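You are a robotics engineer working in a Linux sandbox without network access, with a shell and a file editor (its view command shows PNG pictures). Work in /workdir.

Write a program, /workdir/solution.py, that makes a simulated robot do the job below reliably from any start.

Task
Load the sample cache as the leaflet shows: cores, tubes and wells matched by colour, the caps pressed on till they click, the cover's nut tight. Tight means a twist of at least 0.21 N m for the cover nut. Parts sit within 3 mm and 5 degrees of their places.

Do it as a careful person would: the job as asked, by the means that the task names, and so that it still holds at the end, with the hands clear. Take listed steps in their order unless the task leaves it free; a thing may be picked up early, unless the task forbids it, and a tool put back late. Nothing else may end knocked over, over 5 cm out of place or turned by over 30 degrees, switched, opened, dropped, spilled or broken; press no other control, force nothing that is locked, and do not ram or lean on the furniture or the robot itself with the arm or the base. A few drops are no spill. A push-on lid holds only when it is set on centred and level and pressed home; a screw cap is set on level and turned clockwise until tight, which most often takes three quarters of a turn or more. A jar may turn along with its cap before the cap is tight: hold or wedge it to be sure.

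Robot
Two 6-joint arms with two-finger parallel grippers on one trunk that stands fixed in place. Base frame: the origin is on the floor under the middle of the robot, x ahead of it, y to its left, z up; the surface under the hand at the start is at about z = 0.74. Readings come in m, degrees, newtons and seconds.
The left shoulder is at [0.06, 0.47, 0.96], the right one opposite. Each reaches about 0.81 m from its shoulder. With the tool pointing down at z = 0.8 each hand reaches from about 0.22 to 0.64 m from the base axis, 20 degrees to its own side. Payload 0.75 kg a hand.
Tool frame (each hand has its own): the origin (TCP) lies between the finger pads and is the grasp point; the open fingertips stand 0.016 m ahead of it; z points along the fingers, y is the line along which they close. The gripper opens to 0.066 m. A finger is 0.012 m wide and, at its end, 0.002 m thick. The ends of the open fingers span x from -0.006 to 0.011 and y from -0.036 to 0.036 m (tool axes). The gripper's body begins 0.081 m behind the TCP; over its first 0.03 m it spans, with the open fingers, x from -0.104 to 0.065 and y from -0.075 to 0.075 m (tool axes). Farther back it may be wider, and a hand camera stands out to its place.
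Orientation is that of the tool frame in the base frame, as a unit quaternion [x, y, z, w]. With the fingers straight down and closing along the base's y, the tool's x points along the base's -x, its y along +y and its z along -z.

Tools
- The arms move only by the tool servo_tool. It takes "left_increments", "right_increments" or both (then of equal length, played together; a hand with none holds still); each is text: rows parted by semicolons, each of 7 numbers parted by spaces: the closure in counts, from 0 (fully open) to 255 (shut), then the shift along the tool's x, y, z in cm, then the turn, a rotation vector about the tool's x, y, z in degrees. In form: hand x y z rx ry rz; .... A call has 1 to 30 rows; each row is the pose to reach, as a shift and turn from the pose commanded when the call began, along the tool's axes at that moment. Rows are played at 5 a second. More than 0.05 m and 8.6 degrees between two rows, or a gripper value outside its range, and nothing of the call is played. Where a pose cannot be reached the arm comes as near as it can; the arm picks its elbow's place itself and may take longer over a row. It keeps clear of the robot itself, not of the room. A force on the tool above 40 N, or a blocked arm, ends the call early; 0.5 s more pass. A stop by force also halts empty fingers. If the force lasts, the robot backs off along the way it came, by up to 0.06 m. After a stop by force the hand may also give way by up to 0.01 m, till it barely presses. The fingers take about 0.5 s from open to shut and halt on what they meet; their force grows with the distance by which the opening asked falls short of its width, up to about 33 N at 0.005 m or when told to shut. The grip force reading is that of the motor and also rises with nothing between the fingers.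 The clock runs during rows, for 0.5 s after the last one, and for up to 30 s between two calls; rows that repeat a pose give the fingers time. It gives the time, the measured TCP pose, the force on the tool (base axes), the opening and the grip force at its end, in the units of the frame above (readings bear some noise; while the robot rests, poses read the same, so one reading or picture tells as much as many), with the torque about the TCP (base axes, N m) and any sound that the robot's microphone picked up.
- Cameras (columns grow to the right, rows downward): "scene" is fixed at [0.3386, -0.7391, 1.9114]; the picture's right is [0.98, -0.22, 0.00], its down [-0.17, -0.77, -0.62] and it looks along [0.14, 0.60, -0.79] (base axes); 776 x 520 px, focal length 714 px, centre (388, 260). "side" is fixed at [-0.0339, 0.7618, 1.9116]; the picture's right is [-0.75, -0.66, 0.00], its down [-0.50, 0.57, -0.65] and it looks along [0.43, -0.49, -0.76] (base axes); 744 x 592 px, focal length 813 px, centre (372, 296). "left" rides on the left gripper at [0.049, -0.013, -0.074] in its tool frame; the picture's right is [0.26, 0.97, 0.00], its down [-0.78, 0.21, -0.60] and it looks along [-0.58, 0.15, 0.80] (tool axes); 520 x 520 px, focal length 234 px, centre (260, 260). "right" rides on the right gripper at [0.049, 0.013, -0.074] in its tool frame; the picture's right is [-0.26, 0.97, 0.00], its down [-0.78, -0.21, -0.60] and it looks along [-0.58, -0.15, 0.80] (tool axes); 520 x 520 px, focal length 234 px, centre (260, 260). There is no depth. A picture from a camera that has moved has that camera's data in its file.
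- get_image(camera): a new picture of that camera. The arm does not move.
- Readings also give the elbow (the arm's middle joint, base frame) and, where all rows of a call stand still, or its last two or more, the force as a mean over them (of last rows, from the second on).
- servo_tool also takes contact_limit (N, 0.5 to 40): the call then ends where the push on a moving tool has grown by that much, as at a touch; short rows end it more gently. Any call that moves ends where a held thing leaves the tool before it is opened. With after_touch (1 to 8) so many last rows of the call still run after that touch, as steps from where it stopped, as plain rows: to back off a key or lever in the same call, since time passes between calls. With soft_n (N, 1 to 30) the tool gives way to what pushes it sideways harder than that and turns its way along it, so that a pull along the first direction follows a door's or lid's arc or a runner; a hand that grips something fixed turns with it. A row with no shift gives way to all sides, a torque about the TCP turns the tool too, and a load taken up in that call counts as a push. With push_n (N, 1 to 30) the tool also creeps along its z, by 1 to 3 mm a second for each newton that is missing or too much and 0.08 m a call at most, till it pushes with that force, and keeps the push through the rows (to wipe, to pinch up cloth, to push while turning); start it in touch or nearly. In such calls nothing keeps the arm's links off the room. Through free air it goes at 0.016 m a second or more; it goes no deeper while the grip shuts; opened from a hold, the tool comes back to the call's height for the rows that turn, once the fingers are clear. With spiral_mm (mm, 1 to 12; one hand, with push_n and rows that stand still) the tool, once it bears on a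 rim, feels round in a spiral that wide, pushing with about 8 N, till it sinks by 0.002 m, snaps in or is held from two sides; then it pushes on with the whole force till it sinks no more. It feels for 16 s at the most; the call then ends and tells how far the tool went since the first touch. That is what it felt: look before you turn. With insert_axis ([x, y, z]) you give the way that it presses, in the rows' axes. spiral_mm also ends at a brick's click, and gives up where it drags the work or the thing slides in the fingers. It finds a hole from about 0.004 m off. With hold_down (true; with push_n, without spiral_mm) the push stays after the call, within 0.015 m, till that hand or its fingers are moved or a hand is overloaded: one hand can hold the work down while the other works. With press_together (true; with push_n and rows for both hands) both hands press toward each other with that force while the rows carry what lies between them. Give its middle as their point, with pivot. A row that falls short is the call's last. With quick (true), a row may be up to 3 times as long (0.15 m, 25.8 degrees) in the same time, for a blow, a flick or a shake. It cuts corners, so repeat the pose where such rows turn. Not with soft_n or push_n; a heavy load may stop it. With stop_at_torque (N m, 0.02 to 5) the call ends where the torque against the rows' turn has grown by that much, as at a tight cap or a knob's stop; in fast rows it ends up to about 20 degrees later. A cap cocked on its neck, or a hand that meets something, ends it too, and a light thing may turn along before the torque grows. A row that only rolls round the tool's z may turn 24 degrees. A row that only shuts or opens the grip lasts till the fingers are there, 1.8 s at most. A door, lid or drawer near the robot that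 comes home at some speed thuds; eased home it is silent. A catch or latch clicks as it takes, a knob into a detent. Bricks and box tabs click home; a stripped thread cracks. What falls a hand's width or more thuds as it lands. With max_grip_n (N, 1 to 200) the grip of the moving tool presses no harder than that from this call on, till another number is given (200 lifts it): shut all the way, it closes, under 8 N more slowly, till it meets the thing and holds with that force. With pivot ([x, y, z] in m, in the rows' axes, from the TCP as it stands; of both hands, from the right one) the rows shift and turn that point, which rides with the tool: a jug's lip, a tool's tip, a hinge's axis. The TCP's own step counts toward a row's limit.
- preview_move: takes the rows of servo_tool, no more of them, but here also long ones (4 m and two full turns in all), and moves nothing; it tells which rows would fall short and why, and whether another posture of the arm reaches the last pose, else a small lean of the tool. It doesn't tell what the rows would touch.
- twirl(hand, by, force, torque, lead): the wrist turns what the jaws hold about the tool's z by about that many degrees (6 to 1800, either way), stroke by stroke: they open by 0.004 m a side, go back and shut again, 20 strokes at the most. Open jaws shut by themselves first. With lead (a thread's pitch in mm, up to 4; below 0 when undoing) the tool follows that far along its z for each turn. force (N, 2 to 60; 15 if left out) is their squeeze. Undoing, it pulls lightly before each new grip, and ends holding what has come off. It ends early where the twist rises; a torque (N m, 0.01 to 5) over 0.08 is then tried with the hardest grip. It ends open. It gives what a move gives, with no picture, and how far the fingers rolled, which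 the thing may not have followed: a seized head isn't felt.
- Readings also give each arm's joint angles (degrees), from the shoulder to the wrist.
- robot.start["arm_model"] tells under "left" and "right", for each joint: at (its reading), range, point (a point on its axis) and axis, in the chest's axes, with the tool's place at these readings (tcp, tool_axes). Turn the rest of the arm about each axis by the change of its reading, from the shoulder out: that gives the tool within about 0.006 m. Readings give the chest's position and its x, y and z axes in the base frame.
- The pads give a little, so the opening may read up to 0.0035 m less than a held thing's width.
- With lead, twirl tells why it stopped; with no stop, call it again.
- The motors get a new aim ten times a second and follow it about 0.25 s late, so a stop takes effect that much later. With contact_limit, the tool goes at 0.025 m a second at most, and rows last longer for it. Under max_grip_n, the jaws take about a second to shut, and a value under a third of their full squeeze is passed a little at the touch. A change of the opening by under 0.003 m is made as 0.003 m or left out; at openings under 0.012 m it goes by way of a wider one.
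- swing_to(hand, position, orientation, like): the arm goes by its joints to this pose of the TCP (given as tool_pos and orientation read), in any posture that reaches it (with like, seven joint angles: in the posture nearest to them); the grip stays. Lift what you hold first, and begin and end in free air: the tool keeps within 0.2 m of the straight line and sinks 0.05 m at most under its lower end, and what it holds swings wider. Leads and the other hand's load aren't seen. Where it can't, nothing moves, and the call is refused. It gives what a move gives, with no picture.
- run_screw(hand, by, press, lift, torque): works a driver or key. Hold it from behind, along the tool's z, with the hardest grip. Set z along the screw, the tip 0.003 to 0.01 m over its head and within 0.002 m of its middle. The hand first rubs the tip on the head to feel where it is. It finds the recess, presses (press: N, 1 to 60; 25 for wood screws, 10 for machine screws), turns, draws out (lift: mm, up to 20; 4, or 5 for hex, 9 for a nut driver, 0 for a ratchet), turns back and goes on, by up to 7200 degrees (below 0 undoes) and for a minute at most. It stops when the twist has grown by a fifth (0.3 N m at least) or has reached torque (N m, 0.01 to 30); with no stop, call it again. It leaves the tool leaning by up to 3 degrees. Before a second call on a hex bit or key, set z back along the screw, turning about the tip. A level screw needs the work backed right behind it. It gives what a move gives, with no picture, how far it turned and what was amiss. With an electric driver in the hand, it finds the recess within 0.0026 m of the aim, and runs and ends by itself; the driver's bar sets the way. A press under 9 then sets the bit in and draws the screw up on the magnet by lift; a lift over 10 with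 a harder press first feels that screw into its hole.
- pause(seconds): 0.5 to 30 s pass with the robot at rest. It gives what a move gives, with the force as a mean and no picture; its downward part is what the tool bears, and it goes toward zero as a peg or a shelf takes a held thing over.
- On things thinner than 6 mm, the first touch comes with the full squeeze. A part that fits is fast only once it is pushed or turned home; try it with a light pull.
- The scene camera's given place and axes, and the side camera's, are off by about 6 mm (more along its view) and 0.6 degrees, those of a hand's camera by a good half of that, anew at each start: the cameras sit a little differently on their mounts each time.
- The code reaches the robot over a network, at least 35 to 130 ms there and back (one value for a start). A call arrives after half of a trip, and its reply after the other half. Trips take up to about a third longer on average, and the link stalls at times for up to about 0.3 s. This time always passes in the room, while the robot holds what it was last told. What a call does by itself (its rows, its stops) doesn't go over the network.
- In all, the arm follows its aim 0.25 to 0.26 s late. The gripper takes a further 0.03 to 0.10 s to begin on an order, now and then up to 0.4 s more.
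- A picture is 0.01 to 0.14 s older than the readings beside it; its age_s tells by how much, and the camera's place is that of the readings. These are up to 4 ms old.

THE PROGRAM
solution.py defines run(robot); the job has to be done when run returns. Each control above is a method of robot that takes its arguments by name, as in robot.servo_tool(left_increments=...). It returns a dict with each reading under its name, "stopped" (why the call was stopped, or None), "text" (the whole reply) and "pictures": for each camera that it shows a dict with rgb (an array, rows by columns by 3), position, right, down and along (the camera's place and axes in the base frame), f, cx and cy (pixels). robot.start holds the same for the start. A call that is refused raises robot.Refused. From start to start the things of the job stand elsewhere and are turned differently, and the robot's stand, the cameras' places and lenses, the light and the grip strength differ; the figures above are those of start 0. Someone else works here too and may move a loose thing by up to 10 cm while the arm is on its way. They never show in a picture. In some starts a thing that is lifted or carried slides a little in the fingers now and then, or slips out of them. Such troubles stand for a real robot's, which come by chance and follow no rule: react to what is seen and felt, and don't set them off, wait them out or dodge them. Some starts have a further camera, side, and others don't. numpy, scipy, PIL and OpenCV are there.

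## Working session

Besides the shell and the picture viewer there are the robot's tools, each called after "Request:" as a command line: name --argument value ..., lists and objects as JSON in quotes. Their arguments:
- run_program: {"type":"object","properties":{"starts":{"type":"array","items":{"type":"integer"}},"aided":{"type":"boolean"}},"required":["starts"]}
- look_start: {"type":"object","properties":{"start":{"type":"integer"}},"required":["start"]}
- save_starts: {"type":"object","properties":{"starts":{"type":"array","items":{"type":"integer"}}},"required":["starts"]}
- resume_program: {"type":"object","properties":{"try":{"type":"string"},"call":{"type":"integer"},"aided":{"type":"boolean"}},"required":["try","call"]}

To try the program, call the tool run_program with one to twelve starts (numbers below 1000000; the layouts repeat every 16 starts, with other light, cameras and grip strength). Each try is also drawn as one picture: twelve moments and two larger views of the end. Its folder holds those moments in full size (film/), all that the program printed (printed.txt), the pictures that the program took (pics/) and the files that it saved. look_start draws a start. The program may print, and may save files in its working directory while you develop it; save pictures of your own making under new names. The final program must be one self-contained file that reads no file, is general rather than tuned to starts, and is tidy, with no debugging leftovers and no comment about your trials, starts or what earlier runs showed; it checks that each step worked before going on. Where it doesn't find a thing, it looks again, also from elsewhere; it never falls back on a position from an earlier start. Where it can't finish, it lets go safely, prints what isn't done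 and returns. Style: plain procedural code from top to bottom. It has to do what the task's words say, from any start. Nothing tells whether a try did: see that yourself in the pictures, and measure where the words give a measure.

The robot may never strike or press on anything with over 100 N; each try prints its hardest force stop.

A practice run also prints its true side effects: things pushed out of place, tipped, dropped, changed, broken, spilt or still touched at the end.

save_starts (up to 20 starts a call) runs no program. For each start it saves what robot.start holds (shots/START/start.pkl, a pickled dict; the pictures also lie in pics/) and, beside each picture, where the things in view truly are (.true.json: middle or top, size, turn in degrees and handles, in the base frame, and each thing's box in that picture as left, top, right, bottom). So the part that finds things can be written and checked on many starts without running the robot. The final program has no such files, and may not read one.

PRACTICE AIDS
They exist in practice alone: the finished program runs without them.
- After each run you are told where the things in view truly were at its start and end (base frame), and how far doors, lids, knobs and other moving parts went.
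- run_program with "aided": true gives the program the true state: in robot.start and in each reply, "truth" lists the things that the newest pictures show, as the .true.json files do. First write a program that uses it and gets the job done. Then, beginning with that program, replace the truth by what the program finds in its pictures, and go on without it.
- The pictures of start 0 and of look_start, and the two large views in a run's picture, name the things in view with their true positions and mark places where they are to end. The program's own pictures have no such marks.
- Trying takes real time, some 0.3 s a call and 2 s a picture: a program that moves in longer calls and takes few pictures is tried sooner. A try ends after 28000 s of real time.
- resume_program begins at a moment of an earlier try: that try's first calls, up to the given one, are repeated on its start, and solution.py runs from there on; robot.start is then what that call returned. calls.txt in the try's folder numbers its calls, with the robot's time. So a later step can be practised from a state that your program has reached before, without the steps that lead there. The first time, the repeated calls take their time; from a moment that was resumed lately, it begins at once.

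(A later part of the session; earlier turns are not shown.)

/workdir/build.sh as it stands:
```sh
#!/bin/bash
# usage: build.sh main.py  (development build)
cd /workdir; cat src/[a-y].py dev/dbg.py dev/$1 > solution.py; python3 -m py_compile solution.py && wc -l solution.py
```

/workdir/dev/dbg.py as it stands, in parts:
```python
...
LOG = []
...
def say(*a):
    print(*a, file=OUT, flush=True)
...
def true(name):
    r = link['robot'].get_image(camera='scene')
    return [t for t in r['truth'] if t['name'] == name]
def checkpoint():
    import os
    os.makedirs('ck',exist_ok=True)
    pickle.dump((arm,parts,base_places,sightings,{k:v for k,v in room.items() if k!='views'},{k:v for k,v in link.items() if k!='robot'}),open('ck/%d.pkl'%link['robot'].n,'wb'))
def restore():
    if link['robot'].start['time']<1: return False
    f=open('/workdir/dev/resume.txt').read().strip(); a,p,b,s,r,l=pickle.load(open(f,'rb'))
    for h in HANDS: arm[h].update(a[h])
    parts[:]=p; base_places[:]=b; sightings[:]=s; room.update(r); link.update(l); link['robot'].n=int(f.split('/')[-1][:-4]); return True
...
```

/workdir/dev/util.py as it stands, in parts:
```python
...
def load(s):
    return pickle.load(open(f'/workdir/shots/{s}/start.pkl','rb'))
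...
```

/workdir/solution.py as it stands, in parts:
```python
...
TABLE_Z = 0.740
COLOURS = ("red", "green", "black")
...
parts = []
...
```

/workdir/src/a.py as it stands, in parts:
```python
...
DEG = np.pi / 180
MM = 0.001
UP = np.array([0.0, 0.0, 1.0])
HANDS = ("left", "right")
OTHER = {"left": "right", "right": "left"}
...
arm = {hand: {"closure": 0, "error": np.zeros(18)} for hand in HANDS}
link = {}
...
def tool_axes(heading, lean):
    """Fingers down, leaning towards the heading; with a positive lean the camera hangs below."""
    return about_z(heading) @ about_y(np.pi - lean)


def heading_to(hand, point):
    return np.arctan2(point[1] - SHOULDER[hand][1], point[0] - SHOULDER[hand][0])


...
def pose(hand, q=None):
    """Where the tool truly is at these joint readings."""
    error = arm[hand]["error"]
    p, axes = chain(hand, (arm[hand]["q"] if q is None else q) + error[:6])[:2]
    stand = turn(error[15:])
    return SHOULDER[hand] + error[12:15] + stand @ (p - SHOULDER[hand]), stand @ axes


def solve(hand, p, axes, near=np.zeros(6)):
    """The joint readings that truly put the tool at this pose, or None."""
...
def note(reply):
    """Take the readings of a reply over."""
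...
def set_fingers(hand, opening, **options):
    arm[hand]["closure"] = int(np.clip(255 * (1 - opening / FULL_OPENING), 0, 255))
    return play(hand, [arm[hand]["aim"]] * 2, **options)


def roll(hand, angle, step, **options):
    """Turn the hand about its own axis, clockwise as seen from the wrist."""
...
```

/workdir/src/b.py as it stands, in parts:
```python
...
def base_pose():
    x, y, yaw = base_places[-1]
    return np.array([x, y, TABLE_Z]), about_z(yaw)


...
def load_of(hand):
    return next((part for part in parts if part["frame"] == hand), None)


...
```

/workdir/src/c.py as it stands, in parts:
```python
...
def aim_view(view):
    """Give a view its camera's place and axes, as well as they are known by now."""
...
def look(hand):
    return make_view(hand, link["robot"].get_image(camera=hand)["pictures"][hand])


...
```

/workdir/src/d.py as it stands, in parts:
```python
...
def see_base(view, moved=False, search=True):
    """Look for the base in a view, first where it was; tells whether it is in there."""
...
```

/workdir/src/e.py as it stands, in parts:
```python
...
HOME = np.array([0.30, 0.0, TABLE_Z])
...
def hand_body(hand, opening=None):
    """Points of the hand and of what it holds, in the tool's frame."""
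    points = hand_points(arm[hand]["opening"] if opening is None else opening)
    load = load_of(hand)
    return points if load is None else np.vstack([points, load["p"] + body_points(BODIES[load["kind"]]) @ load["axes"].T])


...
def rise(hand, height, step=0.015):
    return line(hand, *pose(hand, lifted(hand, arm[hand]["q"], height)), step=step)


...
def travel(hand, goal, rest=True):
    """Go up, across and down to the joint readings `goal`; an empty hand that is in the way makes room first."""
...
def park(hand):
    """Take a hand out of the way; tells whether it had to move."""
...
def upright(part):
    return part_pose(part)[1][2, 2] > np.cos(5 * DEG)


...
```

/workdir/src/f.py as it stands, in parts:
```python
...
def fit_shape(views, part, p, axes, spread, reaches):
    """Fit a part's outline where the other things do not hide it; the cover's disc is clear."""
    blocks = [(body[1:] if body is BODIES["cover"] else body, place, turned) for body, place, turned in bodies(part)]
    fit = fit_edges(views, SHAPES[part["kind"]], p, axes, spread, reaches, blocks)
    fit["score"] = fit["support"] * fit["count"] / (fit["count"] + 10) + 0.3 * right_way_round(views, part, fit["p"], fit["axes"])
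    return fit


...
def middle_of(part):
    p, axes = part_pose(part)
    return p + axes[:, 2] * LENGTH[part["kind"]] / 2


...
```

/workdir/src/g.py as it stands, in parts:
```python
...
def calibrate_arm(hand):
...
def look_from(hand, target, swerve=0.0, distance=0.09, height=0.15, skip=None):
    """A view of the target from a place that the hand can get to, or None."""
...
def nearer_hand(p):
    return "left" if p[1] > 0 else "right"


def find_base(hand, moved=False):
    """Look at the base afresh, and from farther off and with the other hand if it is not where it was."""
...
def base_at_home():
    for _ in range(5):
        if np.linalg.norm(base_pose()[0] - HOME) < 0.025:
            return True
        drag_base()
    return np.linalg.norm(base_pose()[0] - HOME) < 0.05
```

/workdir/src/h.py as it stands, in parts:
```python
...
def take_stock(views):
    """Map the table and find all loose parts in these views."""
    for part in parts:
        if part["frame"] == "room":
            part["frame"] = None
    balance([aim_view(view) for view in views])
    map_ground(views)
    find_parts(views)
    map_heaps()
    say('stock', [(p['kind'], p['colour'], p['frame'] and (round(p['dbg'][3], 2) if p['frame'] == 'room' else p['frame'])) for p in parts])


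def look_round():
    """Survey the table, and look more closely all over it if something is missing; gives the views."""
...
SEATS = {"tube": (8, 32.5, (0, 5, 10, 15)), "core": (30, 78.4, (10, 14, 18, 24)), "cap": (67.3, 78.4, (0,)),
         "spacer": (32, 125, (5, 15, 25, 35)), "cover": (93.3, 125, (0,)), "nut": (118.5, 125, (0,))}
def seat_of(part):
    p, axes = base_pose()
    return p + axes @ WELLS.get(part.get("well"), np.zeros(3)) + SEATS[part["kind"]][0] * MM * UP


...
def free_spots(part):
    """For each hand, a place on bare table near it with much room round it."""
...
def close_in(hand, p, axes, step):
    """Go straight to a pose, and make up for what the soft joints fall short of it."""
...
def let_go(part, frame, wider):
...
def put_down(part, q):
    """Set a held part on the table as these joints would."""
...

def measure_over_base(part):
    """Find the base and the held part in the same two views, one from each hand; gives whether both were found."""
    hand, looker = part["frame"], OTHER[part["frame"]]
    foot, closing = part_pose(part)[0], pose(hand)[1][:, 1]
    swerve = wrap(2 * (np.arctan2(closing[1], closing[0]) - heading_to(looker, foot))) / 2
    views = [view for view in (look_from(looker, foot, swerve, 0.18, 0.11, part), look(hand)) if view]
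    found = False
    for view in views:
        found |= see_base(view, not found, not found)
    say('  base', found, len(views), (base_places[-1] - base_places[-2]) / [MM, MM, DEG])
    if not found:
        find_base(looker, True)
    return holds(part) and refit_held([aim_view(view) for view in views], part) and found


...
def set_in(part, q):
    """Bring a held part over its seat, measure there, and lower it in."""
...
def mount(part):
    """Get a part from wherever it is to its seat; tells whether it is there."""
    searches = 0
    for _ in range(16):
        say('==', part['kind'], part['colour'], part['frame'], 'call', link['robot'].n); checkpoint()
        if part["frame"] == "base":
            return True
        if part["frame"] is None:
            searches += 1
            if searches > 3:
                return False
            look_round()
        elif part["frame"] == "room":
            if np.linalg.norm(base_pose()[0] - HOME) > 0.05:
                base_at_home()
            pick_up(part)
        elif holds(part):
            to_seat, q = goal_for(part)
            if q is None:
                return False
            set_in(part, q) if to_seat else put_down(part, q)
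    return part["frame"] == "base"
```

View /workdir/start0/pics/000_scene.png

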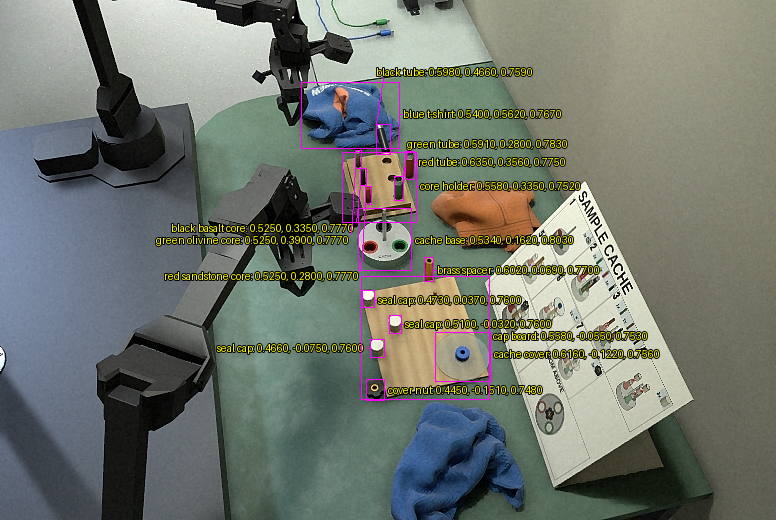

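```bash
cd /workdir && ls runs/012_start23 && tail -40 runs/012_start23/out.txt | cut -c1-260; cat dev/resume.txt; cat dev/util.py | head -30; python3 - <<'E'
import json,glob
f=glob.glob('/workdir/shots/0/pics/*scene*.true.json')[0]
for t in json.load(open(f)) if isinstance(json.load(open(f)),list) else json.load(open(f)).get('things',[]): print(t)
E
```

```text
calls.txt
ck
film
film.png
log.pkl
out.txt
pics
printed.txt
solution.py
  down right [29.1  42.78 82.48 -5.25 55.95  3.47] off [-0.42 -0.51 -0.07] [-0.13  0.14  0.12] F [-5.0, -2.4, 2.1]
  shut 0.031 off [ 0.65  0.64 -0.3 ] [ 0.14 -0.03 -0.36] F [-5.1, -3.3, 2.2]
  up 0.031 [ 0.89 -0.32 19.19]
  sw 38 [-87.79   2.82 108.76  38.6   57.99 -81.18]
  base True True [-0.12  0.09 -0.16]
  refit [-0.29  0.52  1.58] [0.24 0.46] 121 0.74
   truth [ 0.03  0.55 -1.9 ] tilt 1 z [0.875, 0.892] base [0.11 0.18] -63.0
  mouth off [-0.3  -0.89 -0.56] [-0.11  0.05 -0.17] F [0.1, 0.6, 1.0]
  in off [-0.59 -0.87  3.41] [-0.27  0.07  0.  ] F [-2.2, -3.6, 11.7]
call 469
stroke 0 152 [-0.23, 0.1, 0.06] off [ 0.22 -0.08 -0.66] [ 0.34 -0.45  0.13] F [0.0, -0.5, 13.4] 0.0302  0 z [0.857, 0.873] base [0.11 0.18] -63 471
   back off [-0.47 -0.92 -6.85] [ 0.06 -0.05  0.01] F [-1.8, -4.1, 1.1]
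   shut off [-0.18 -0.12 -0.21] [ 0.18 -0.   -0.16] F [2.7, 4.7, -0.4]
stroke 1 299 [-0.06, 0.04, 0.05] off [ 1.46 -3.39  0.3 ] [-0.53  0.27 -0.3 ] F [1.7, 1.1, -1.3] 0.0313  0 z [0.856, 0.872] base [ 1.11 -3.82] - 477
   back off [1.76 0.93 5.24] [ 0.5  -0.27 -0.11] F [5.4, 10.1, -0.4]
   shut off [ 2.62 -2.93 -1.29] [-0.14 -0.11 -0.07] F [-1.5, -7.0, 3.1]
stroke 2 299 [-0.13, 0.25, 0.07] off [ 1.37 -2.32 -1.18] [-0.47  0.05 -0.14] F [-0.9, -2.1, 3.1] 0.031  0 z [0.855, 0.871] base [ 1.11 -3.82] - 483
   back off [-1.02 -2.   -5.03] [-0.34  0.11  0.04] F [-0.3, 0.5, 0.2]
   shut off [ 2.3  -2.81  0.46] [-0.32  0.11 -0.25] F [2.4, 1.5, -1.6]
stroke 3 299 [-0.16, 0.03, 0.04] off [-0.54 -2.27  0.73] [-0.47  0.36 -0.13] F [-0.7, -1.4, -6.4] 0.0302  0 z [0.854, 0.87] base [-0.89 -2.82] -7 489
   back off [0.47 0.87 5.38] [ 0.55 -0.02 -0.14] F [2.5, 6.5, -0.3]
   shut off [ 0.06 -3.26 -0.87] [-0.22 -0.34 -0.19] F [-0.9, -4.1, 4.4]
stroke 4 299 [-0.15, 0.19, 0.02] off [-0.59 -2.23 -1.27] [-0.71 -0.04  0.17] F [-0.9, -4.8, 2.9] 0.0302  0 z [0.853, 0.869] base [-0.89 -2.82] - 495
   back off [-1.05 -1.81 -3.81] [-0.54  0.03  0.15] F [-2.3, -5.2, -0.4]
   shut off [ 1.3  -2.21  0.04] [-0.31  0.09 -0.28] F [0.4, -0.9, -1.9]
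stroke 5 299 [-0.3, 0.01, 0.05] off [-0.29 -0.9   1.05] [-0.06  0.11 -0.06] F [1.3, 2.4, -4.6] 0.0302  0 z [0.852, 0.868] base [ 0.11 -2.82] - 501
   back off [1.19 1.85 5.75] [ 0.58 -0.14 -0.11] F [4.4, 9.1, -0.8]
   shut off [ 2.31 -1.87  0.41] [-0.21 -0.35 -0.26] F [-2.8, -7.1, 1.5]
stroke 6 299 [-0.08, -0.06, 0.01] off [-0.01 -0.55 -0.11] [-0.24 -0.2   0.16] F [0.4, -2.4, 3.9] 0.031  0 z [0.851, 0.867] base [ 0.11 -2.82] - 507
   back off [-1.24 -1.4  -4.12] [-0.57  0.13  0.14] F [0.0, 0.7, 0.1]
   shut off [ 3.17 -1.02  0.86] [-0.05  0.01 -0.18] F [1.9, 4.7, -0.2]
  ! 512 servo_tool stopped in row 24 (right hand): the torque grew by the amount asked; the commanded pose is now the measured one
stroke 7 268 [0.05, -0.23, -0.13] off [-1.99 -0.11  2.24] [0.06 0.06 0.13] F [-1.9, -4.1, -0.7] 0.0295  0 z [0.85, 0.866] base [ 2.11 -4.82] -7 513
more 121.3 [-0.12, 0.1, 0.11] 0.0292  0 z [0.85, 0.866] base [ 2.11 -4.82] -76.0
more 125.2 [0.13, -0.12, 0.1] 0.0284  0 z [0.85, 0.866] base [ 2.11 -4.82] -76.0
more 128.8 [0.14, 0.0, 0.18] 0.0281  0 z [0.85, 0.866] base [ 1.11 -4.82] -76.0
more 132.1 [0.11, -0.05, 0.32] 0.0277  1 z [0.85, 0.867] base [ 1.11 -5.82] -76.0
more 136.2 [0.2, -0.14, 0.27] 0.0266 ilt 1 z [0.85, 0.867] base [ 1.11 -5.82] -76.0
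more 139.6 [0.1, -0.09, 0.38] 0.0263 ilt 1 z [0.85, 0.867] base [ 1.11 -5.82] -76.0
calls 525 real 225
/workdir/runs/011_start23/ck/444.pkl
import pickle, json, glob, os, numpy as np, cv2
def load(s):
    return pickle.load(open(f'/workdir/shots/{s}/start.pkl','rb'))
def truth(s):
    out={}
    for f in sorted(glob.glob(f'/workdir/shots/{s}/pics/*.true.json')):
        for t in json.load(open(f))['things']:
            out.setdefault((t['name'],tuple(t['centre'])),t)
    return list(out.values())
def save(name,rgb):
    cv2.imwrite('/workdir/v/'+name,cv2.cvtColor(rgb,cv2.COLOR_RGB2BGR))
def up(rgb,k): return cv2.resize(rgb,None,fx=k,fy=k,interpolation=cv2.INTER_CUBIC)
{'name': 'cache base', 'centre': [0.534, 0.162, 0.803], 'size': [0.108, 0.108, 0.125], 'yaw': -10.0, 'tilt': 0, 'foot_top_z': [0.74, 0.865], 'box': [358, 208, 411, 270]}
{'name': 'black tube', 'centre': [0.598, 0.466, 0.759], 'size': [0.02, 0.02, 0.07], 'yaw': -54.0, 'tilt': 73, 'foot_top_z': [0.738, 0.78], 'box': [376, 124, 390, 154]}
{'name': 'black basalt core', 'centre': [0.525, 0.335, 0.777], 'size': [0.012, 0.012, 0.058], 'yaw': 90.0, 'tilt': 0, 'foot_top_z': [0.748, 0.806], 'box': [360, 168, 366, 185]}
{'name': 'red tube', 'centre': [0.635, 0.356, 0.775], 'size': [0.02, 0.02, 0.07], 'yaw': 93.0, 'tilt': 0, 'foot_top_z': [0.74, 0.81], 'box': [405, 151, 414, 179]}
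{'name': 'red sandstone core', 'centre': [0.525, 0.28, 0.777], 'size': [0.012, 0.012, 0.058], 'yaw': 90.0, 'tilt': 0, 'foot_top_z': [0.748, 0.806], 'box': [365, 186, 371, 204]}
{'name': 'green tube', 'centre': [0.591, 0.28, 0.783], 'size': [0.02, 0.02, 0.07], 'yaw': 90.0, 'tilt': 0, 'foot_top_z': [0.748, 0.818], 'box': [394, 176, 403, 200]}
{'name': 'green olivine core', 'centre': [0.525, 0.39, 0.777], 'size': [0.012, 0.012, 0.058], 'yaw': 90.0, 'tilt': 0, 'foot_top_z': [0.748, 0.806], 'box': [355, 150, 361, 168]}
{'name': 'brass spacer', 'centre': [0.602, 0.069, 0.77], 'size': [0.016, 0.016, 0.061], 'yaw': 2.0, 'tilt': 0, 'foot_top_z': [0.74, 0.801], 'box': [424, 257, 433, 281]}
{'name': 'cache cover', 'centre': [0.616, -0.122, 0.756], 'size': [0.1, 0.1, 0.017], 'yaw': 1.0, 'tilt': 0, 'foot_top_z': [0.748, 0.765], 'box': [435, 332, 490, 381]}
{'name': 'seal cap', 'centre': [0.473, 0.037, 0.76], 'size': [0.024, 0.024, 0.024], 'yaw': -137.0, 'tilt': 0, 'foot_top_z': [0.748, 0.772], 'box': [362, 290, 374, 307]}
{'name': 'seal cap', 'centre': [0.51, -0.032, 0.76], 'size': [0.024, 0.024, 0.024], 'yaw': -177.0, 'tilt': 0, 'foot_top_z': [0.748, 0.772], 'box': [389, 315, 401, 333]}
{'name': 'seal cap', 'centre': [0.466, -0.075, 0.76], 'size': [0.024, 0.024, 0.024], 'yaw': 107.0, 'tilt': 0, 'foot_top_z': [0.748, 0.772], 'box': [370, 339, 384, 357]}
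{'name': 'cover nut', 'centre': [0.445, -0.151, 0.748], 'size': [0.033, 0.031, 0.016], 'yaw': -85.0, 'tilt': 0, 'foot_top_z': [0.74, 0.756], 'box': [366, 379, 384, 400]}
{'name': 'core holder', 'centre': [0.558, 0.335, 0.752], 'size': [0.18, 0.13, 0.024], 'yaw': -90.0, 'tilt': 0, 'foot_top_z': [0.74, 0.764], 'box': [342, 152, 416, 222]}
{'name': 'cap board', 'centre': [0.558, -0.055, 0.753], 'size': [0.23, 0.19, 0.026], 'yaw': -90.0, 'tilt': 0, 'foot_top_z': [0.74, 0.766], 'box': [361, 276, 489, 399]}
{'name': 'blue t-shirt', 'centre': [0.54, 0.562, 0.767], 'corners': [[0.43, 0.541, 0.742], [0.598, 0.453, 0.741], [0.633, 0.61, 0.742], [0.497, 0.672, 0.759]], 'top_z': 0.832, 'own_corners': [[0.643, 0.514, 0.742], [0.543, 0.624, 0.741], [0.543, 0.603, 0.76], [0.576, 0.482, 0.741]], 'lies_open': 0.21, 'neck': [0.472, 0.583, 0.745], 'box': [301, 82, 399, 148]}
```

```bash
cd /workdir && grep -l twirl runs/*/calls.txt; cat runs/012_start23/printed.txt | head; tail -5 runs/012_start23/calls.txt | cut -c1-200; ls runs/012_start23/pics | tail -5; ls v | head -50
```

```text
runs/011_start23/calls.txt
521 664.8 s get_image
522 666.5 s servo_tool
523 666.6 s get_image
524 668.2 s servo_tool
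525 668.3 s get_image
569_scene.png
571_scene.json
571_scene.png
573_scene.json
573_scene.png
a.png
b.png
leaf.png
o1.txt
o2.txt
scenes0.png
scenes1.png
scenes2.png
scenes3.png
sides.png
```

```bash
cd /workdir && grep -n twirl runs/011_start23/calls.txt; tail -22 runs/011_start23/out.txt | cut -c1-420
```

```text
471:471 655.4 s twirl
473:473 719.4 s twirl
475:475 781.5 s twirl
477:477 852.2 s twirl
   truth [-0.01  0.26 -0.45] tilt 0 z [0.833, 0.85] base [-0.01  0.26] -63.0
== nut None call 444
  refit [1.53 0.36 1.  ] [-0.52  0.  ] 214 0.7
  down right [29.13 42.77 82.43 -5.31 56.08  0.58] off [-1.39 -0.64 -0.57] [-0.18  0.1  -0.22] F [-0.4, -0.1, 1.6]
  shut 0.031 off [-0.95 -0.37 -0.94] [-0.05  0.   -0.11] F [-0.3, 0.0, 5.9]
  up 0.031 [-1.02 -0.14 18.57]
  sw 42 [-89.     5.29 105.54  38.71  61.28 -84.97]
  base True True [-0.2  -0.06  0.08]
  refit [-0.43 -0.27  1.07] [ 0.02 -0.05] 121 0.76
   truth [ 0.33  0.35 -2.  ] tilt 0 z [0.875, 0.891] base [0.18 0.29] -63.0
  mouth off [-0.96 -0.39 -0.49] [-0.26 -0.16  0.02] F [0.4, -0.2, 1.1]
  in 0.002 off [-0.89 -0.02 -1.68] [-0.09  0.2  -0.06] F [0.4, -0.3, 2.4]
  in 0.005 off [-0.52 -0.34 -0.88] [-0.44  0.1   0.1 ] F [-1.0, -2.4, 5.6]
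  > 471 twirl ['fingers rolled: 521.0', 'strokes: 9']
[306.15   0.93 883.97] [-0.05, 0.07, 0.02] truth [ -0.54   3.59 -10.48] tilt 0 z [0.856, 0.872] base [0.18 0.29] -63.0
  > 473 twirl ['fingers rolled: 181.0', 'strokes: 4']
[309.62   0.86 865.98] [0.07, 0.0, 0.02] truth [-3.89  3.68  6.51] tilt 0 z [0.855, 0.871] base [0.18 0.29] -63.0
  > 475 twirl ['fingers rolled: 221.0', 'strokes: 3']
[304.84   0.06 855.45] [-0.11, 0.08, 0.0] truth [ 1.06  4.52 16.03] tilt 0 z [0.854, 0.87] base [0.18 0.29] -63.0
  > 477 twirl ['fingers rolled: 360.0', 'strokes: 4']
[306.35   1.97 857.39] [-0.11, 0.12, -0.03] truth [-0.31  2.57 13.09] tilt 0 z [0.853, 0.869] base [0.18 0.29] -63.0
calls 478 real 1116
```

View /workdir/v/leaf.png

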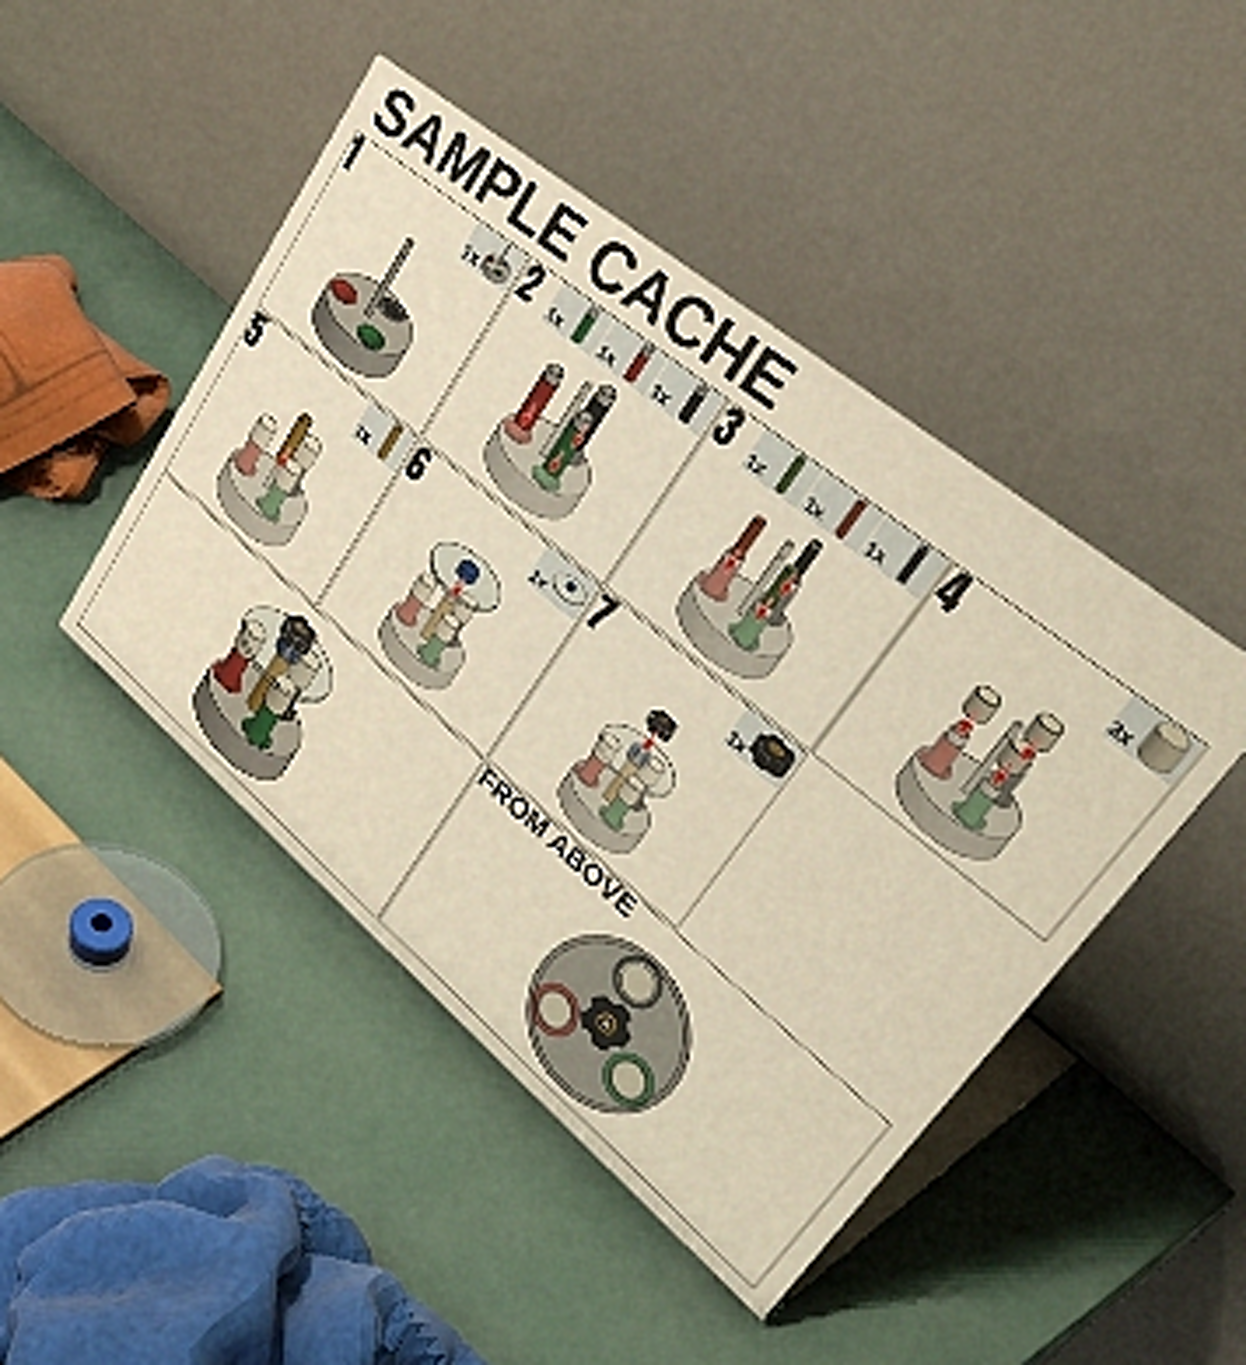

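```bash
cd /workdir && python3 - <<'E'
import re
s=open('src/h.py').read()
s=s.replace('''def measure_over_base(part):''','''def set_aside(part):
    """Let a held part go just over a free place on the table, however it hangs."""
    hand = part["frame"]
    spot = free_spots(part)[HANDS.index(hand)]
    axes = tool_axes(heading_to(hand, spot), 0)
    q = solve(hand, spot + (1 * MM - (hand_body(hand) @ axes.T)[:, 2].min()) * UP, axes)
    say('  SET ASIDE', spot)
    if q is not None:
        travel(hand, q)
    let_go(part, "room", 14 * MM)
    part["frame"] = None


def measure_over_base(part):''')
s=s.replace('''            if q is None:
                return False
            set_in(part, q) if to_seat else put_down(part, q)
''','''            if q is None:
                set_aside(part)
            elif to_seat:
                set_in(part, q)
            else:
                put_down(part, q)
''')
s=s.replace('''    say('stock', [(p['kind'], p['colour'], p['frame'] and (round(p['dbg'][3], 2) if p['frame'] == 'room' else p['frame'])) for p in parts])''','''    say('stock', stock_report())''')
open('src/h.py','w').write(s)
E
cat > src/i.py <<'E'


# ---------------------------------------------------------------- the nut

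PITCH, NUT_DOWN_Z, TWIST = 1.25 * MM, TABLE_Z + 109.6 * MM, 0.33
STROKE = 150 * DEG


def round_nut(hand, foot, spin):
    """The joints that have the fingers round the nut from straight above, with the last joint at `spin`."""
    p = np.r_[base_pose()[0][:2], foot + 20 * MM]
    return np.r_[solve(hand, p, tool_axes(heading_to(hand, p), 0))[:5], spin]


def twist_home(hand):
    """Turn on in small steps till the twist is well over what counts as tight; tells whether it came."""
    for _ in range(15):
        reply = roll(hand, 4 * DEG, 1 * DEG, stop_at_torque=TWIST)
        say('   twist', round(arm[hand]['q'][5] / DEG, 1), reply[hand + '_moment'], reply[hand + '_wrist_force'], arm[hand]['opening'], tr(parts[-1]))
        if "torque" in (reply["stopped"] or "") or abs(reply[hand + "_moment"][2]) > TWIST:
            return True
    return False


def tighten(nut):
    """Run the nut down its stud stroke by stroke and twist it home; tells whether it is down and tight."""
    hand = nearer_hand(base_pose()[0])
    foot, resisted, tight = seat_of(nut)[2], False, False
    park(OTHER[hand])
    travel(hand, round_nut(hand, foot + 0.04, -STROKE))
    if not see_base(look(hand), True) and not find_base(hand, True):
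        return False
    set_fingers(hand, 0.043)
    travel(hand, round_nut(hand, foot + 0.03, -STROKE))
    for _ in range(16):
        close_in(hand, *pose(hand, round_nut(hand, foot, -STROKE)), 0.008)
        set_fingers(hand, 0)
        if not 0.024 < arm[hand]["opening"] < 0.036:
            break
        if resisted:
            tight = twist_home(hand)
        else:
            reply = roll(hand, 2 * STROKE, 12 * DEG, stop_at_torque=0.2)
        resisted = not resisted and bool(reply["stopped"])
        foot = max(foot - PITCH * (arm[hand]["q"][5] + STROKE) / (2 * np.pi), NUT_DOWN_Z)
        say('  stroke', round((arm[hand]['q'][5] + STROKE) / DEG), reply[hand + '_moment'], reply[hand + '_wrist_force'], arm[hand]['opening'], round(foot, 4), (pose(hand)[0] - pose(hand, round_nut(hand, foot, 0))[0]) / MM, tr(nut))
        set_fingers(hand, 0.043)
        if tight:
            break
        roll(hand, -STROKE - arm[hand]["aim"][5], 23 * DEG)
    set_fingers(hand, 0.043)
    rise(hand, 0.05)
    return tight and nut_is_down(nut, hand)


def nut_is_down(nut, hand):
    """Look from the side whether the nut has come down onto the cover."""
    foot = np.r_[base_pose()[0][:2], NUT_DOWN_Z]
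    for swerve in (0.7, -0.7, 0):
        view = look_from(hand, foot, swerve, 0.14, 0.1, nut)
        if view and see_base(view, True):
            foot[:2] = base_pose()[0][:2]
            spread = np.r_[np.array([0.5, 0.5, 2]) * MM, [1 * DEG] * 3]
            fits = [fit_shape([aim_view(view)], nut, foot + lift * MM * UP, np.eye(3), spread, (4, 3, 2, 1.5)) for lift in (0, 3, 6, 9)]
            fit = max(fits, key=lambda fit: fit["score"])
            say('  down?', [(round(float(f['score']), 2), round((f['p'][2] - NUT_DOWN_Z) / MM, 1)) for f in fits])
            if fit["support"] > 0.5 and fit["p"][2] < NUT_DOWN_Z + 2.5 * MM:
                return True
    return False


# ---------------------------------------------------------------- the job


def get_ready():
    """Find everything, bring the base within easy reach and calibrate both arms on it; tells whether that worked."""
    for hand in HANDS:
        park(hand)
    look_round()
    if not base_places or not base_at_home():
        return False
    for hand in HANDS:
        calibrate_arm(hand)
    look_round()
    return True


def load_cache():
    """Mount the parts in the leaflet's order, of each kind the handiest first; tells whether all are in place."""
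    for kind in SEATS:
        waiting = [part for part in parts if part["kind"] == kind and part["frame"] != "base"]
        while waiting:
            part = min(waiting, key=lambda part: np.linalg.norm(part["p"] - HOME) + 1 - upright(part) if part["frame"] else 9)
            if kind in ("tube", "core", "cap"):
                taken = [other["well"] for other in parts if other["kind"] == kind and other["frame"] == "base"]
                part["well"] = part["colour"] or next(colour for colour in COLOURS if colour not in taken)
            if not mount(part):
                return False
            waiting = [other for other in waiting if other is not part]
    return True


def run(robot):
    link["robot"] = robot
    note(robot.start)
    tight = get_ready() and load_cache() and tighten(parts[-1])
    for hand in HANDS:
        if load_of(hand):
            set_aside(load_of(hand))
        park(hand)
    missing = [" ".join(filter(None, (part["colour"], part["kind"]))) for part in parts if part["frame"] != "base"]
    if missing:
        print("Not done. Not in place: " + ", ".join(missing) + ".")
    elif not tight:
        print("Not done. The cover nut is not known to be tight.")
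    else:
        print("The cache is loaded and its nut is tight.")
E
cat > dev/m4.py <<'E'
NAMES={'red tube':('tube','red'),'green tube':('tube','green'),'black tube':('tube','black'),'red sandstone core':('core','red'),'green olivine core':('core','green'),'black basalt core':('core','black'),'seal cap':('cap',None),'brass spacer':('spacer',None),'cache cover':('cover',None),'cover nut':('nut',None)}
DEBUG=False
def known():
    K=link.setdefault('known',{}); rs=[link['robot'].start] if not K else []
    for r in rs+[l[3] for l in LOG[link.get('kn',0):] if l[1]=='get_image']+[l[3] for l in LOG[-1:]]:
        for t in r.get('truth') or []:
            if t['name']=='seal cap': K.setdefault('caps',[]).append(t); K['caps']=K['caps'][-12:]
            else: K[t['name']]=t
    link['kn']=len(LOG); return K
def truth_of(part):
    K=known()
    if 'cache base' not in K or not part['frame']: return None
    off=np.r_[base_pose()[0][:2]-K['cache base']['centre'][:2],0]; c=middle_of(part)
    C=K.get('caps',[]) if part['kind']=='cap' else [t for n,t in K.items() if NAMES.get(n)==(part['kind'],part['colour'])]
    if not C: return None
    t=min(C,key=lambda t:np.linalg.norm(t['centre']+off-c)); return (t['centre']+off-c)/MM,t,K['cache base']
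def tr(part):
    r=truth_of(part)
    return 'truth %s tilt %s z %s base %s %s'%(np.round(r[0],1),r[1]['tilt'],r[1]['foot_top_z'],r[2]['centre'][:2],r[2]['yaw']) if r else ''
def stock_report():
    out=[]
    for p in parts:
        r=truth_of(p) if base_places else None
        out.append('%s%s:%s'%((p['colour'] or '')[:1],p['kind'],p['frame'] and ('%.2f/%s'%(p['dbg'][3],'%.1f'%np.linalg.norm(r[0]) if r else '?') if p['frame']=='room' else p['frame'])))
    return ' '.join(out)+' call %d'%link['robot'].n
def main():
    link['kn']=0
    if restore(): link['kn']=0; ok=True
    else: ok=get_ready()
    held=[p for p in parts if p['frame'] in HANDS]
    ok=ok and all(mount(p) for p in held) and load_cache()
    if ok:
        say('== tighten call',link['robot'].n); checkpoint(); ok=tighten(parts[-1])
    for hand in HANDS:
        if load_of(hand): set_aside(load_of(hand))
        park(hand)
    say('RESULT',ok,[(p['colour'],p['kind']) for p in parts if p['frame']!='base']); print('RESULT',ok)
E
./build.sh m4.py
```

```text
1769 solution.py
```

Request:
run_program --starts '[4,0,2,1]' --aided true

```text
start 4: the program ran to its end; ended at 856 s after 625 calls; force stops 0; side effects: none; picture: runs/013_start4/film.png
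truly, at the start (base frame, m): cache base middle [0.588, 0.054, 0.803], turned 174.0 degrees; black tube middle [0.576, 0.302, 0.783], turned 92.0 degrees; black basalt core middle [0.512, 0.245, 0.777], turned 92.0 degrees; red tube middle [0.634, 0.306, 0.775], turned -64.0 degrees; red sandstone core middle [0.514, 0.19, 0.777], turned 92.0 degrees; green tube middle [0.58, 0.192, 0.783], turned 92.0 degrees; green olivine core middle [0.51, 0.3, 0.777], turned 92.0 degrees; brass spacer middle [0.666, -0.05, 0.77], turned 150.0 degrees; cache cover middle [0.587, -0.225, 0.756], turned 78.0 degrees; seal cap middle [0.534, -0.087, 0.76], turned -5.0 degrees; seal cap middle [0.487, -0.102, 0.76], turned 103.0 degrees; seal cap middle [0.482, -0.174, 0.76], turned -105.0 degrees; cover nut middle [0.493, -0.245, 0.756], turned 90.0 degrees; core holder middle [0.545, 0.246, 0.752], turned -88.0 degrees; cap board middle [0.558, -0.155, 0.753], turned -90.0 degrees; blue t-shirt middle [0.54, 0.46, 0.769], its own corners (two of the hem, then the upper outer ends) [[0.642, 0.412, 0.742], [0.543, 0.524, 0.741], [0.543, 0.503, 0.76], [0.576, 0.381, 0.741]], the middle of its top edge [0.472, 0.483, 0.745], 21% lying open
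truly, at the end (base frame, m): cache base middle [0.308, 0.007, 0.803], turned 178.0 degrees; black tube middle [0.307, -0.028, 0.783], turned 31.0 degrees; black basalt core middle [0.307, -0.028, 0.799], turned 50.0 degrees; red tube middle [0.339, 0.023, 0.783], turned -160.0 degrees; red sandstone core middle [0.339, 0.023, 0.799], turned 18.0 degrees; green tube middle [0.278, 0.026, 0.783], turned 61.0 degrees; green olivine core middle [0.278, 0.025, 0.799], turned 42.0 degrees; brass spacer middle [0.308, 0.007, 0.802], turned 85.0 degrees; cache cover middle [0.308, 0.007, 0.841], turned 112.0 degrees; seal cap middle [0.278, 0.026, 0.82], turned -23.0 degrees; seal cap middle [0.339, 0.023, 0.82], turned 104.0 degrees; seal cap middle [0.307, -0.028, 0.82], turned -86.0 degrees; cover nut middle [0.308, 0.007, 0.858], turned 180.0 degrees; blue t-shirt middle [0.526, -0.427, 0.768], its own corners (two of the hem, then the upper outer ends) [[0.548, -0.345, 0.742], [0.625, -0.51, 0.749], [0.502, -0.484, 0.741], [0.509, -0.4, 0.741]], the middle of its top edge [0.506, -0.492, 0.743], 20% lying open; blue t-shirt middle [0.54, 0.46, 0.769], its own corners (two of the hem, then the upper outer ends) [[0.642, 0.412, 0.742], [0.543, 0.524, 0.741], [0.543, 0.503, 0.76], [0.576, 0.381, 0.741]], the middle of its top edge [0.472, 0.483, 0.745], 21% lying open; core holder middle [0.543, 0.247, 0.752], turned -88.0 degrees
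RESULT True

start 0: the program ran to its end; ended at 1011 s after 705 calls; force stops 0; side effects: none; picture: runs/013_start0/film.png
truly, at the start (base frame, m): cache base middle [0.534, 0.162, 0.803], turned -10.0 degrees; black tube middle [0.598, 0.466, 0.759], turned -54.0 degrees; black basalt core middle [0.525, 0.335, 0.777], turned 90.0 degrees; red tube middle [0.635, 0.356, 0.775], turned 93.0 degrees; red sandstone core middle [0.525, 0.28, 0.777], turned 90.0 degrees; green tube middle [0.591, 0.28, 0.783], turned 90.0 degrees; green olivine core middle [0.525, 0.39, 0.777], turned 90.0 degrees; brass spacer middle [0.602, 0.069, 0.77], turned 2.0 degrees; cache cover middle [0.616, -0.122, 0.756], turned 1.0 degrees; seal cap middle [0.473, 0.037, 0.76], turned -137.0 degrees; seal cap middle [0.51, -0.032, 0.76], turned -177.0 degrees; seal cap middle [0.466, -0.075, 0.76], turned 107.0 degrees; cover nut middle [0.445, -0.151, 0.748], turned -85.0 degrees; core holder middle [0.558, 0.335, 0.752], turned -90.0 degrees; cap board middle [0.558, -0.055, 0.753], turned -90.0 degrees; blue t-shirt middle [0.54, 0.562, 0.767], its own corners (two of the hem, then the upper outer ends) [[0.643, 0.514, 0.742], [0.543, 0.624, 0.741], [0.543, 0.603, 0.76], [0.576, 0.482, 0.741]], the middle of its top edge [0.472, 0.583, 0.745], 21% lying open
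truly, at the end (base frame, m): cache base middle [0.296, 0.003, 0.803], turned -45.0 degrees; black tube middle [0.32, 0.027, 0.783], turned 27.0 degrees; black basalt core middle [0.32, 0.027, 0.799], turned 54.0 degrees; red tube middle [0.262, 0.012, 0.783], turned 56.0 degrees; red sandstone core middle [0.261, 0.012, 0.799], turned 63.0 degrees; green tube middle [0.305, -0.031, 0.783], turned 36.0 degrees; green olivine core middle [0.305, -0.032, 0.799], turned 25.0 degrees; brass spacer middle [0.296, 0.003, 0.802], turned -108.0 degrees; cache cover middle [0.296, 0.003, 0.841], turned 25.0 degrees; seal cap middle [0.262, 0.012, 0.82], turned -154.0 degrees; seal cap middle [0.32, 0.027, 0.82], turned -161.0 degrees; seal cap middle [0.305, -0.031, 0.82], turned 132.0 degrees; cover nut middle [0.296, 0.003, 0.858], turned -121.0 degrees; blue t-shirt middle [0.526, -0.327, 0.768], its own corners (two of the hem, then the upper outer ends) [[0.548, -0.245, 0.742], [0.625, -0.41, 0.749], [0.502, -0.384, 0.741], [0.509, -0.3, 0.741]], the middle of its top edge [0.506, -0.392, 0.743], 20% lying open; core holder middle [0.556, 0.335, 0.752], turned -90.0 degrees; blue t-shirt middle [0.54, 0.562, 0.768], its own corners (two of the hem, then the upper outer ends) [[0.643, 0.514, 0.742], [0.543, 0.624, 0.741], [0.543, 0.603, 0.76], [0.576, 0.482, 0.741]], the middle of its top edge [0.472, 0.583, 0.745], 21% lying open
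RESULT True

start 2: the program ran to its end; ended at 1013 s after 707 calls; force stops 1, the hardest at 40 N; side effects: none; picture: runs/013_start2/film.png
truly, at the start (base frame, m): cache base middle [0.538, 0.102, 0.803], turned 98.0 degrees; black tube middle [0.636, 0.318, 0.775], turned 102.0 degrees; black basalt core middle [0.518, 0.278, 0.777], turned 92.0 degrees; red tube middle [0.584, 0.281, 0.783], turned 92.0 degrees; red sandstone core middle [0.52, 0.223, 0.777], turned 92.0 degrees; green tube middle [0.659, 0.236, 0.75], turned -91.0 degrees; green olivine core middle [0.516, 0.333, 0.777], turned 92.0 degrees; brass spacer middle [0.585, -0.046, 0.778], turned 105.0 degrees; cache cover middle [0.632, -0.15, 0.756], turned -143.0 degrees; seal cap middle [0.451, -0.045, 0.752], turned 87.0 degrees; seal cap middle [0.482, -0.109, 0.76], turned -31.0 degrees; seal cap middle [0.449, -0.147, 0.752], turned 122.0 degrees; cover nut middle [0.524, -0.184, 0.756], turned 66.0 degrees; cap board middle [0.573, -0.108, 0.753], turned -87.0 degrees; core holder middle [0.551, 0.28, 0.752], turned -88.0 degrees; blue t-shirt middle [0.526, -0.377, 0.768], its own corners (two of the hem, then the upper outer ends) [[0.548, -0.295, 0.742], [0.625, -0.46, 0.749], [0.503, -0.434, 0.741], [0.509, -0.35, 0.741]], the middle of its top edge [0.506, -0.442, 0.743], 20% lying open
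truly, at the end (base frame, m): cache base middle [0.286, 0.0, 0.803], turned 70.0 degrees; black tube middle [0.253, 0.012, 0.783], turned 59.0 degrees; black basalt core middle [0.253, 0.012, 0.799], turned 52.0 degrees; red tube middle [0.292, -0.034, 0.783], turned 42.0 degrees; red sandstone core middle [0.292, -0.034, 0.799], turned 50.0 degrees; green tube middle [0.313, 0.022, 0.783], turned 120.0 degrees; green olivine core middle [0.313, 0.022, 0.799], turned 2.0 degrees; brass spacer middle [0.286, 0.0, 0.802], turned 165.0 degrees; cache cover middle [0.286, 0.0, 0.841], turned -107.0 degrees; seal cap middle [0.253, 0.012, 0.82], turned -9.0 degrees; seal cap middle [0.313, 0.022, 0.82], turned -30.0 degrees; seal cap middle [0.292, -0.034, 0.82], turned 130.0 degrees; cover nut middle [0.286, 0.0, 0.858], turned 83.0 degrees; blue t-shirt middle [0.526, -0.377, 0.768], its own corners (two of the hem, then the upper outer ends) [[0.548, -0.295, 0.742], [0.625, -0.46, 0.749], [0.503, -0.434, 0.741], [0.509, -0.35, 0.741]], the middle of its top edge [0.506, -0.442, 0.743], 20% lying open; core holder middle [0.55, 0.28, 0.752], turned -88.0 degrees; blue t-shirt middle [0.539, 0.511, 0.769], its own corners (two of the hem, then the upper outer ends) [[0.641, 0.463, 0.742], [0.543, 0.574, 0.741], [0.543, 0.553, 0.76], [0.576, 0.431, 0.741]], the middle of its top edge [0.472, 0.533, 0.745], 21% lying open
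RESULT True

start 1: the program ran to its end; ended at 1008 s after 719 calls; force stops 0; side effects: none; picture: runs/013_start1/film.png
truly, at the start (base frame, m): cache base middle [0.531, 0.057, 0.803], turned 107.0 degrees; black tube middle [0.571, 0.288, 0.783], turned 83.0 degrees; black basalt core middle [0.498, 0.242, 0.777], turned 83.0 degrees; red tube middle [0.564, 0.234, 0.783], turned 83.0 degrees; red sandstone core middle [0.492, 0.187, 0.777], turned 83.0 degrees; green tube middle [0.557, 0.179, 0.783], turned 83.0 degrees; green olivine core middle [0.505, 0.296, 0.777], turned 83.0 degrees; brass spacer middle [0.624, -0.118, 0.778], turned -70.0 degrees; cache cover middle [0.646, -0.231, 0.756], turned 2.0 degrees; seal cap middle [0.56, -0.076, 0.76], turned 102.0 degrees; seal cap middle [0.497, -0.108, 0.76], turned 19.0 degrees; seal cap middle [0.476, -0.176, 0.76], turned -58.0 degrees; cover nut middle [0.523, -0.276, 0.752], turned -2.0 degrees; core holder middle [0.531, 0.238, 0.752], turned -97.0 degrees; blue t-shirt middle [0.54, 0.461, 0.769], its own corners (two of the hem, then the upper outer ends) [[0.641, 0.413, 0.742], [0.543, 0.524, 0.741], [0.543, 0.503, 0.76], [0.576, 0.381, 0.741]], the middle of its top edge [0.472, 0.483, 0.745], 21% lying open; cap board middle [0.554, -0.153, 0.753], turned -95.0 degrees
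truly, at the end (base frame, m): cache base middle [0.298, -0.001, 0.803], turned 111.0 degrees; black tube middle [0.265, -0.014, 0.783], turned 88.0 degrees; black basalt core middle [0.265, -0.014, 0.799], turned 98.0 degrees; red tube middle [0.325, -0.024, 0.783], turned 61.0 degrees; red sandstone core middle [0.325, -0.023, 0.799], turned 52.0 degrees; green tube middle [0.303, 0.033, 0.783], turned 50.0 degrees; green olivine core middle [0.303, 0.033, 0.799], turned 38.0 degrees; brass spacer middle [0.297, -0.002, 0.802], turned -83.0 degrees; cache cover middle [0.297, -0.001, 0.841], turned 48.0 degrees; seal cap middle [0.265, -0.014, 0.82], turned 138.0 degrees; seal cap middle [0.325, -0.024, 0.82], turned 86.0 degrees; seal cap middle [0.303, 0.033, 0.82], turned -25.0 degrees; cover nut middle [0.298, -0.001, 0.858], turned 151.0 degrees; blue t-shirt middle [0.526, -0.427, 0.768], its own corners (two of the hem, then the upper outer ends) [[0.548, -0.345, 0.742], [0.625, -0.51, 0.749], [0.503, -0.484, 0.741], [0.509, -0.4, 0.741]], the middle of its top edge [0.506, -0.492, 0.743], 20% lying open; blue t-shirt middle [0.54, 0.461, 0.769], its own corners (two of the hem, then the upper outer ends) [[0.641, 0.413, 0.742], [0.543, 0.524, 0.741], [0.543, 0.503, 0.76], [0.576, 0.381, 0.741]], the middle of its top edge [0.472, 0.483, 0.745], 21% lying open; core holder middle [0.528, 0.238, 0.752], turned -97.0 degrees
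RESULT True
```

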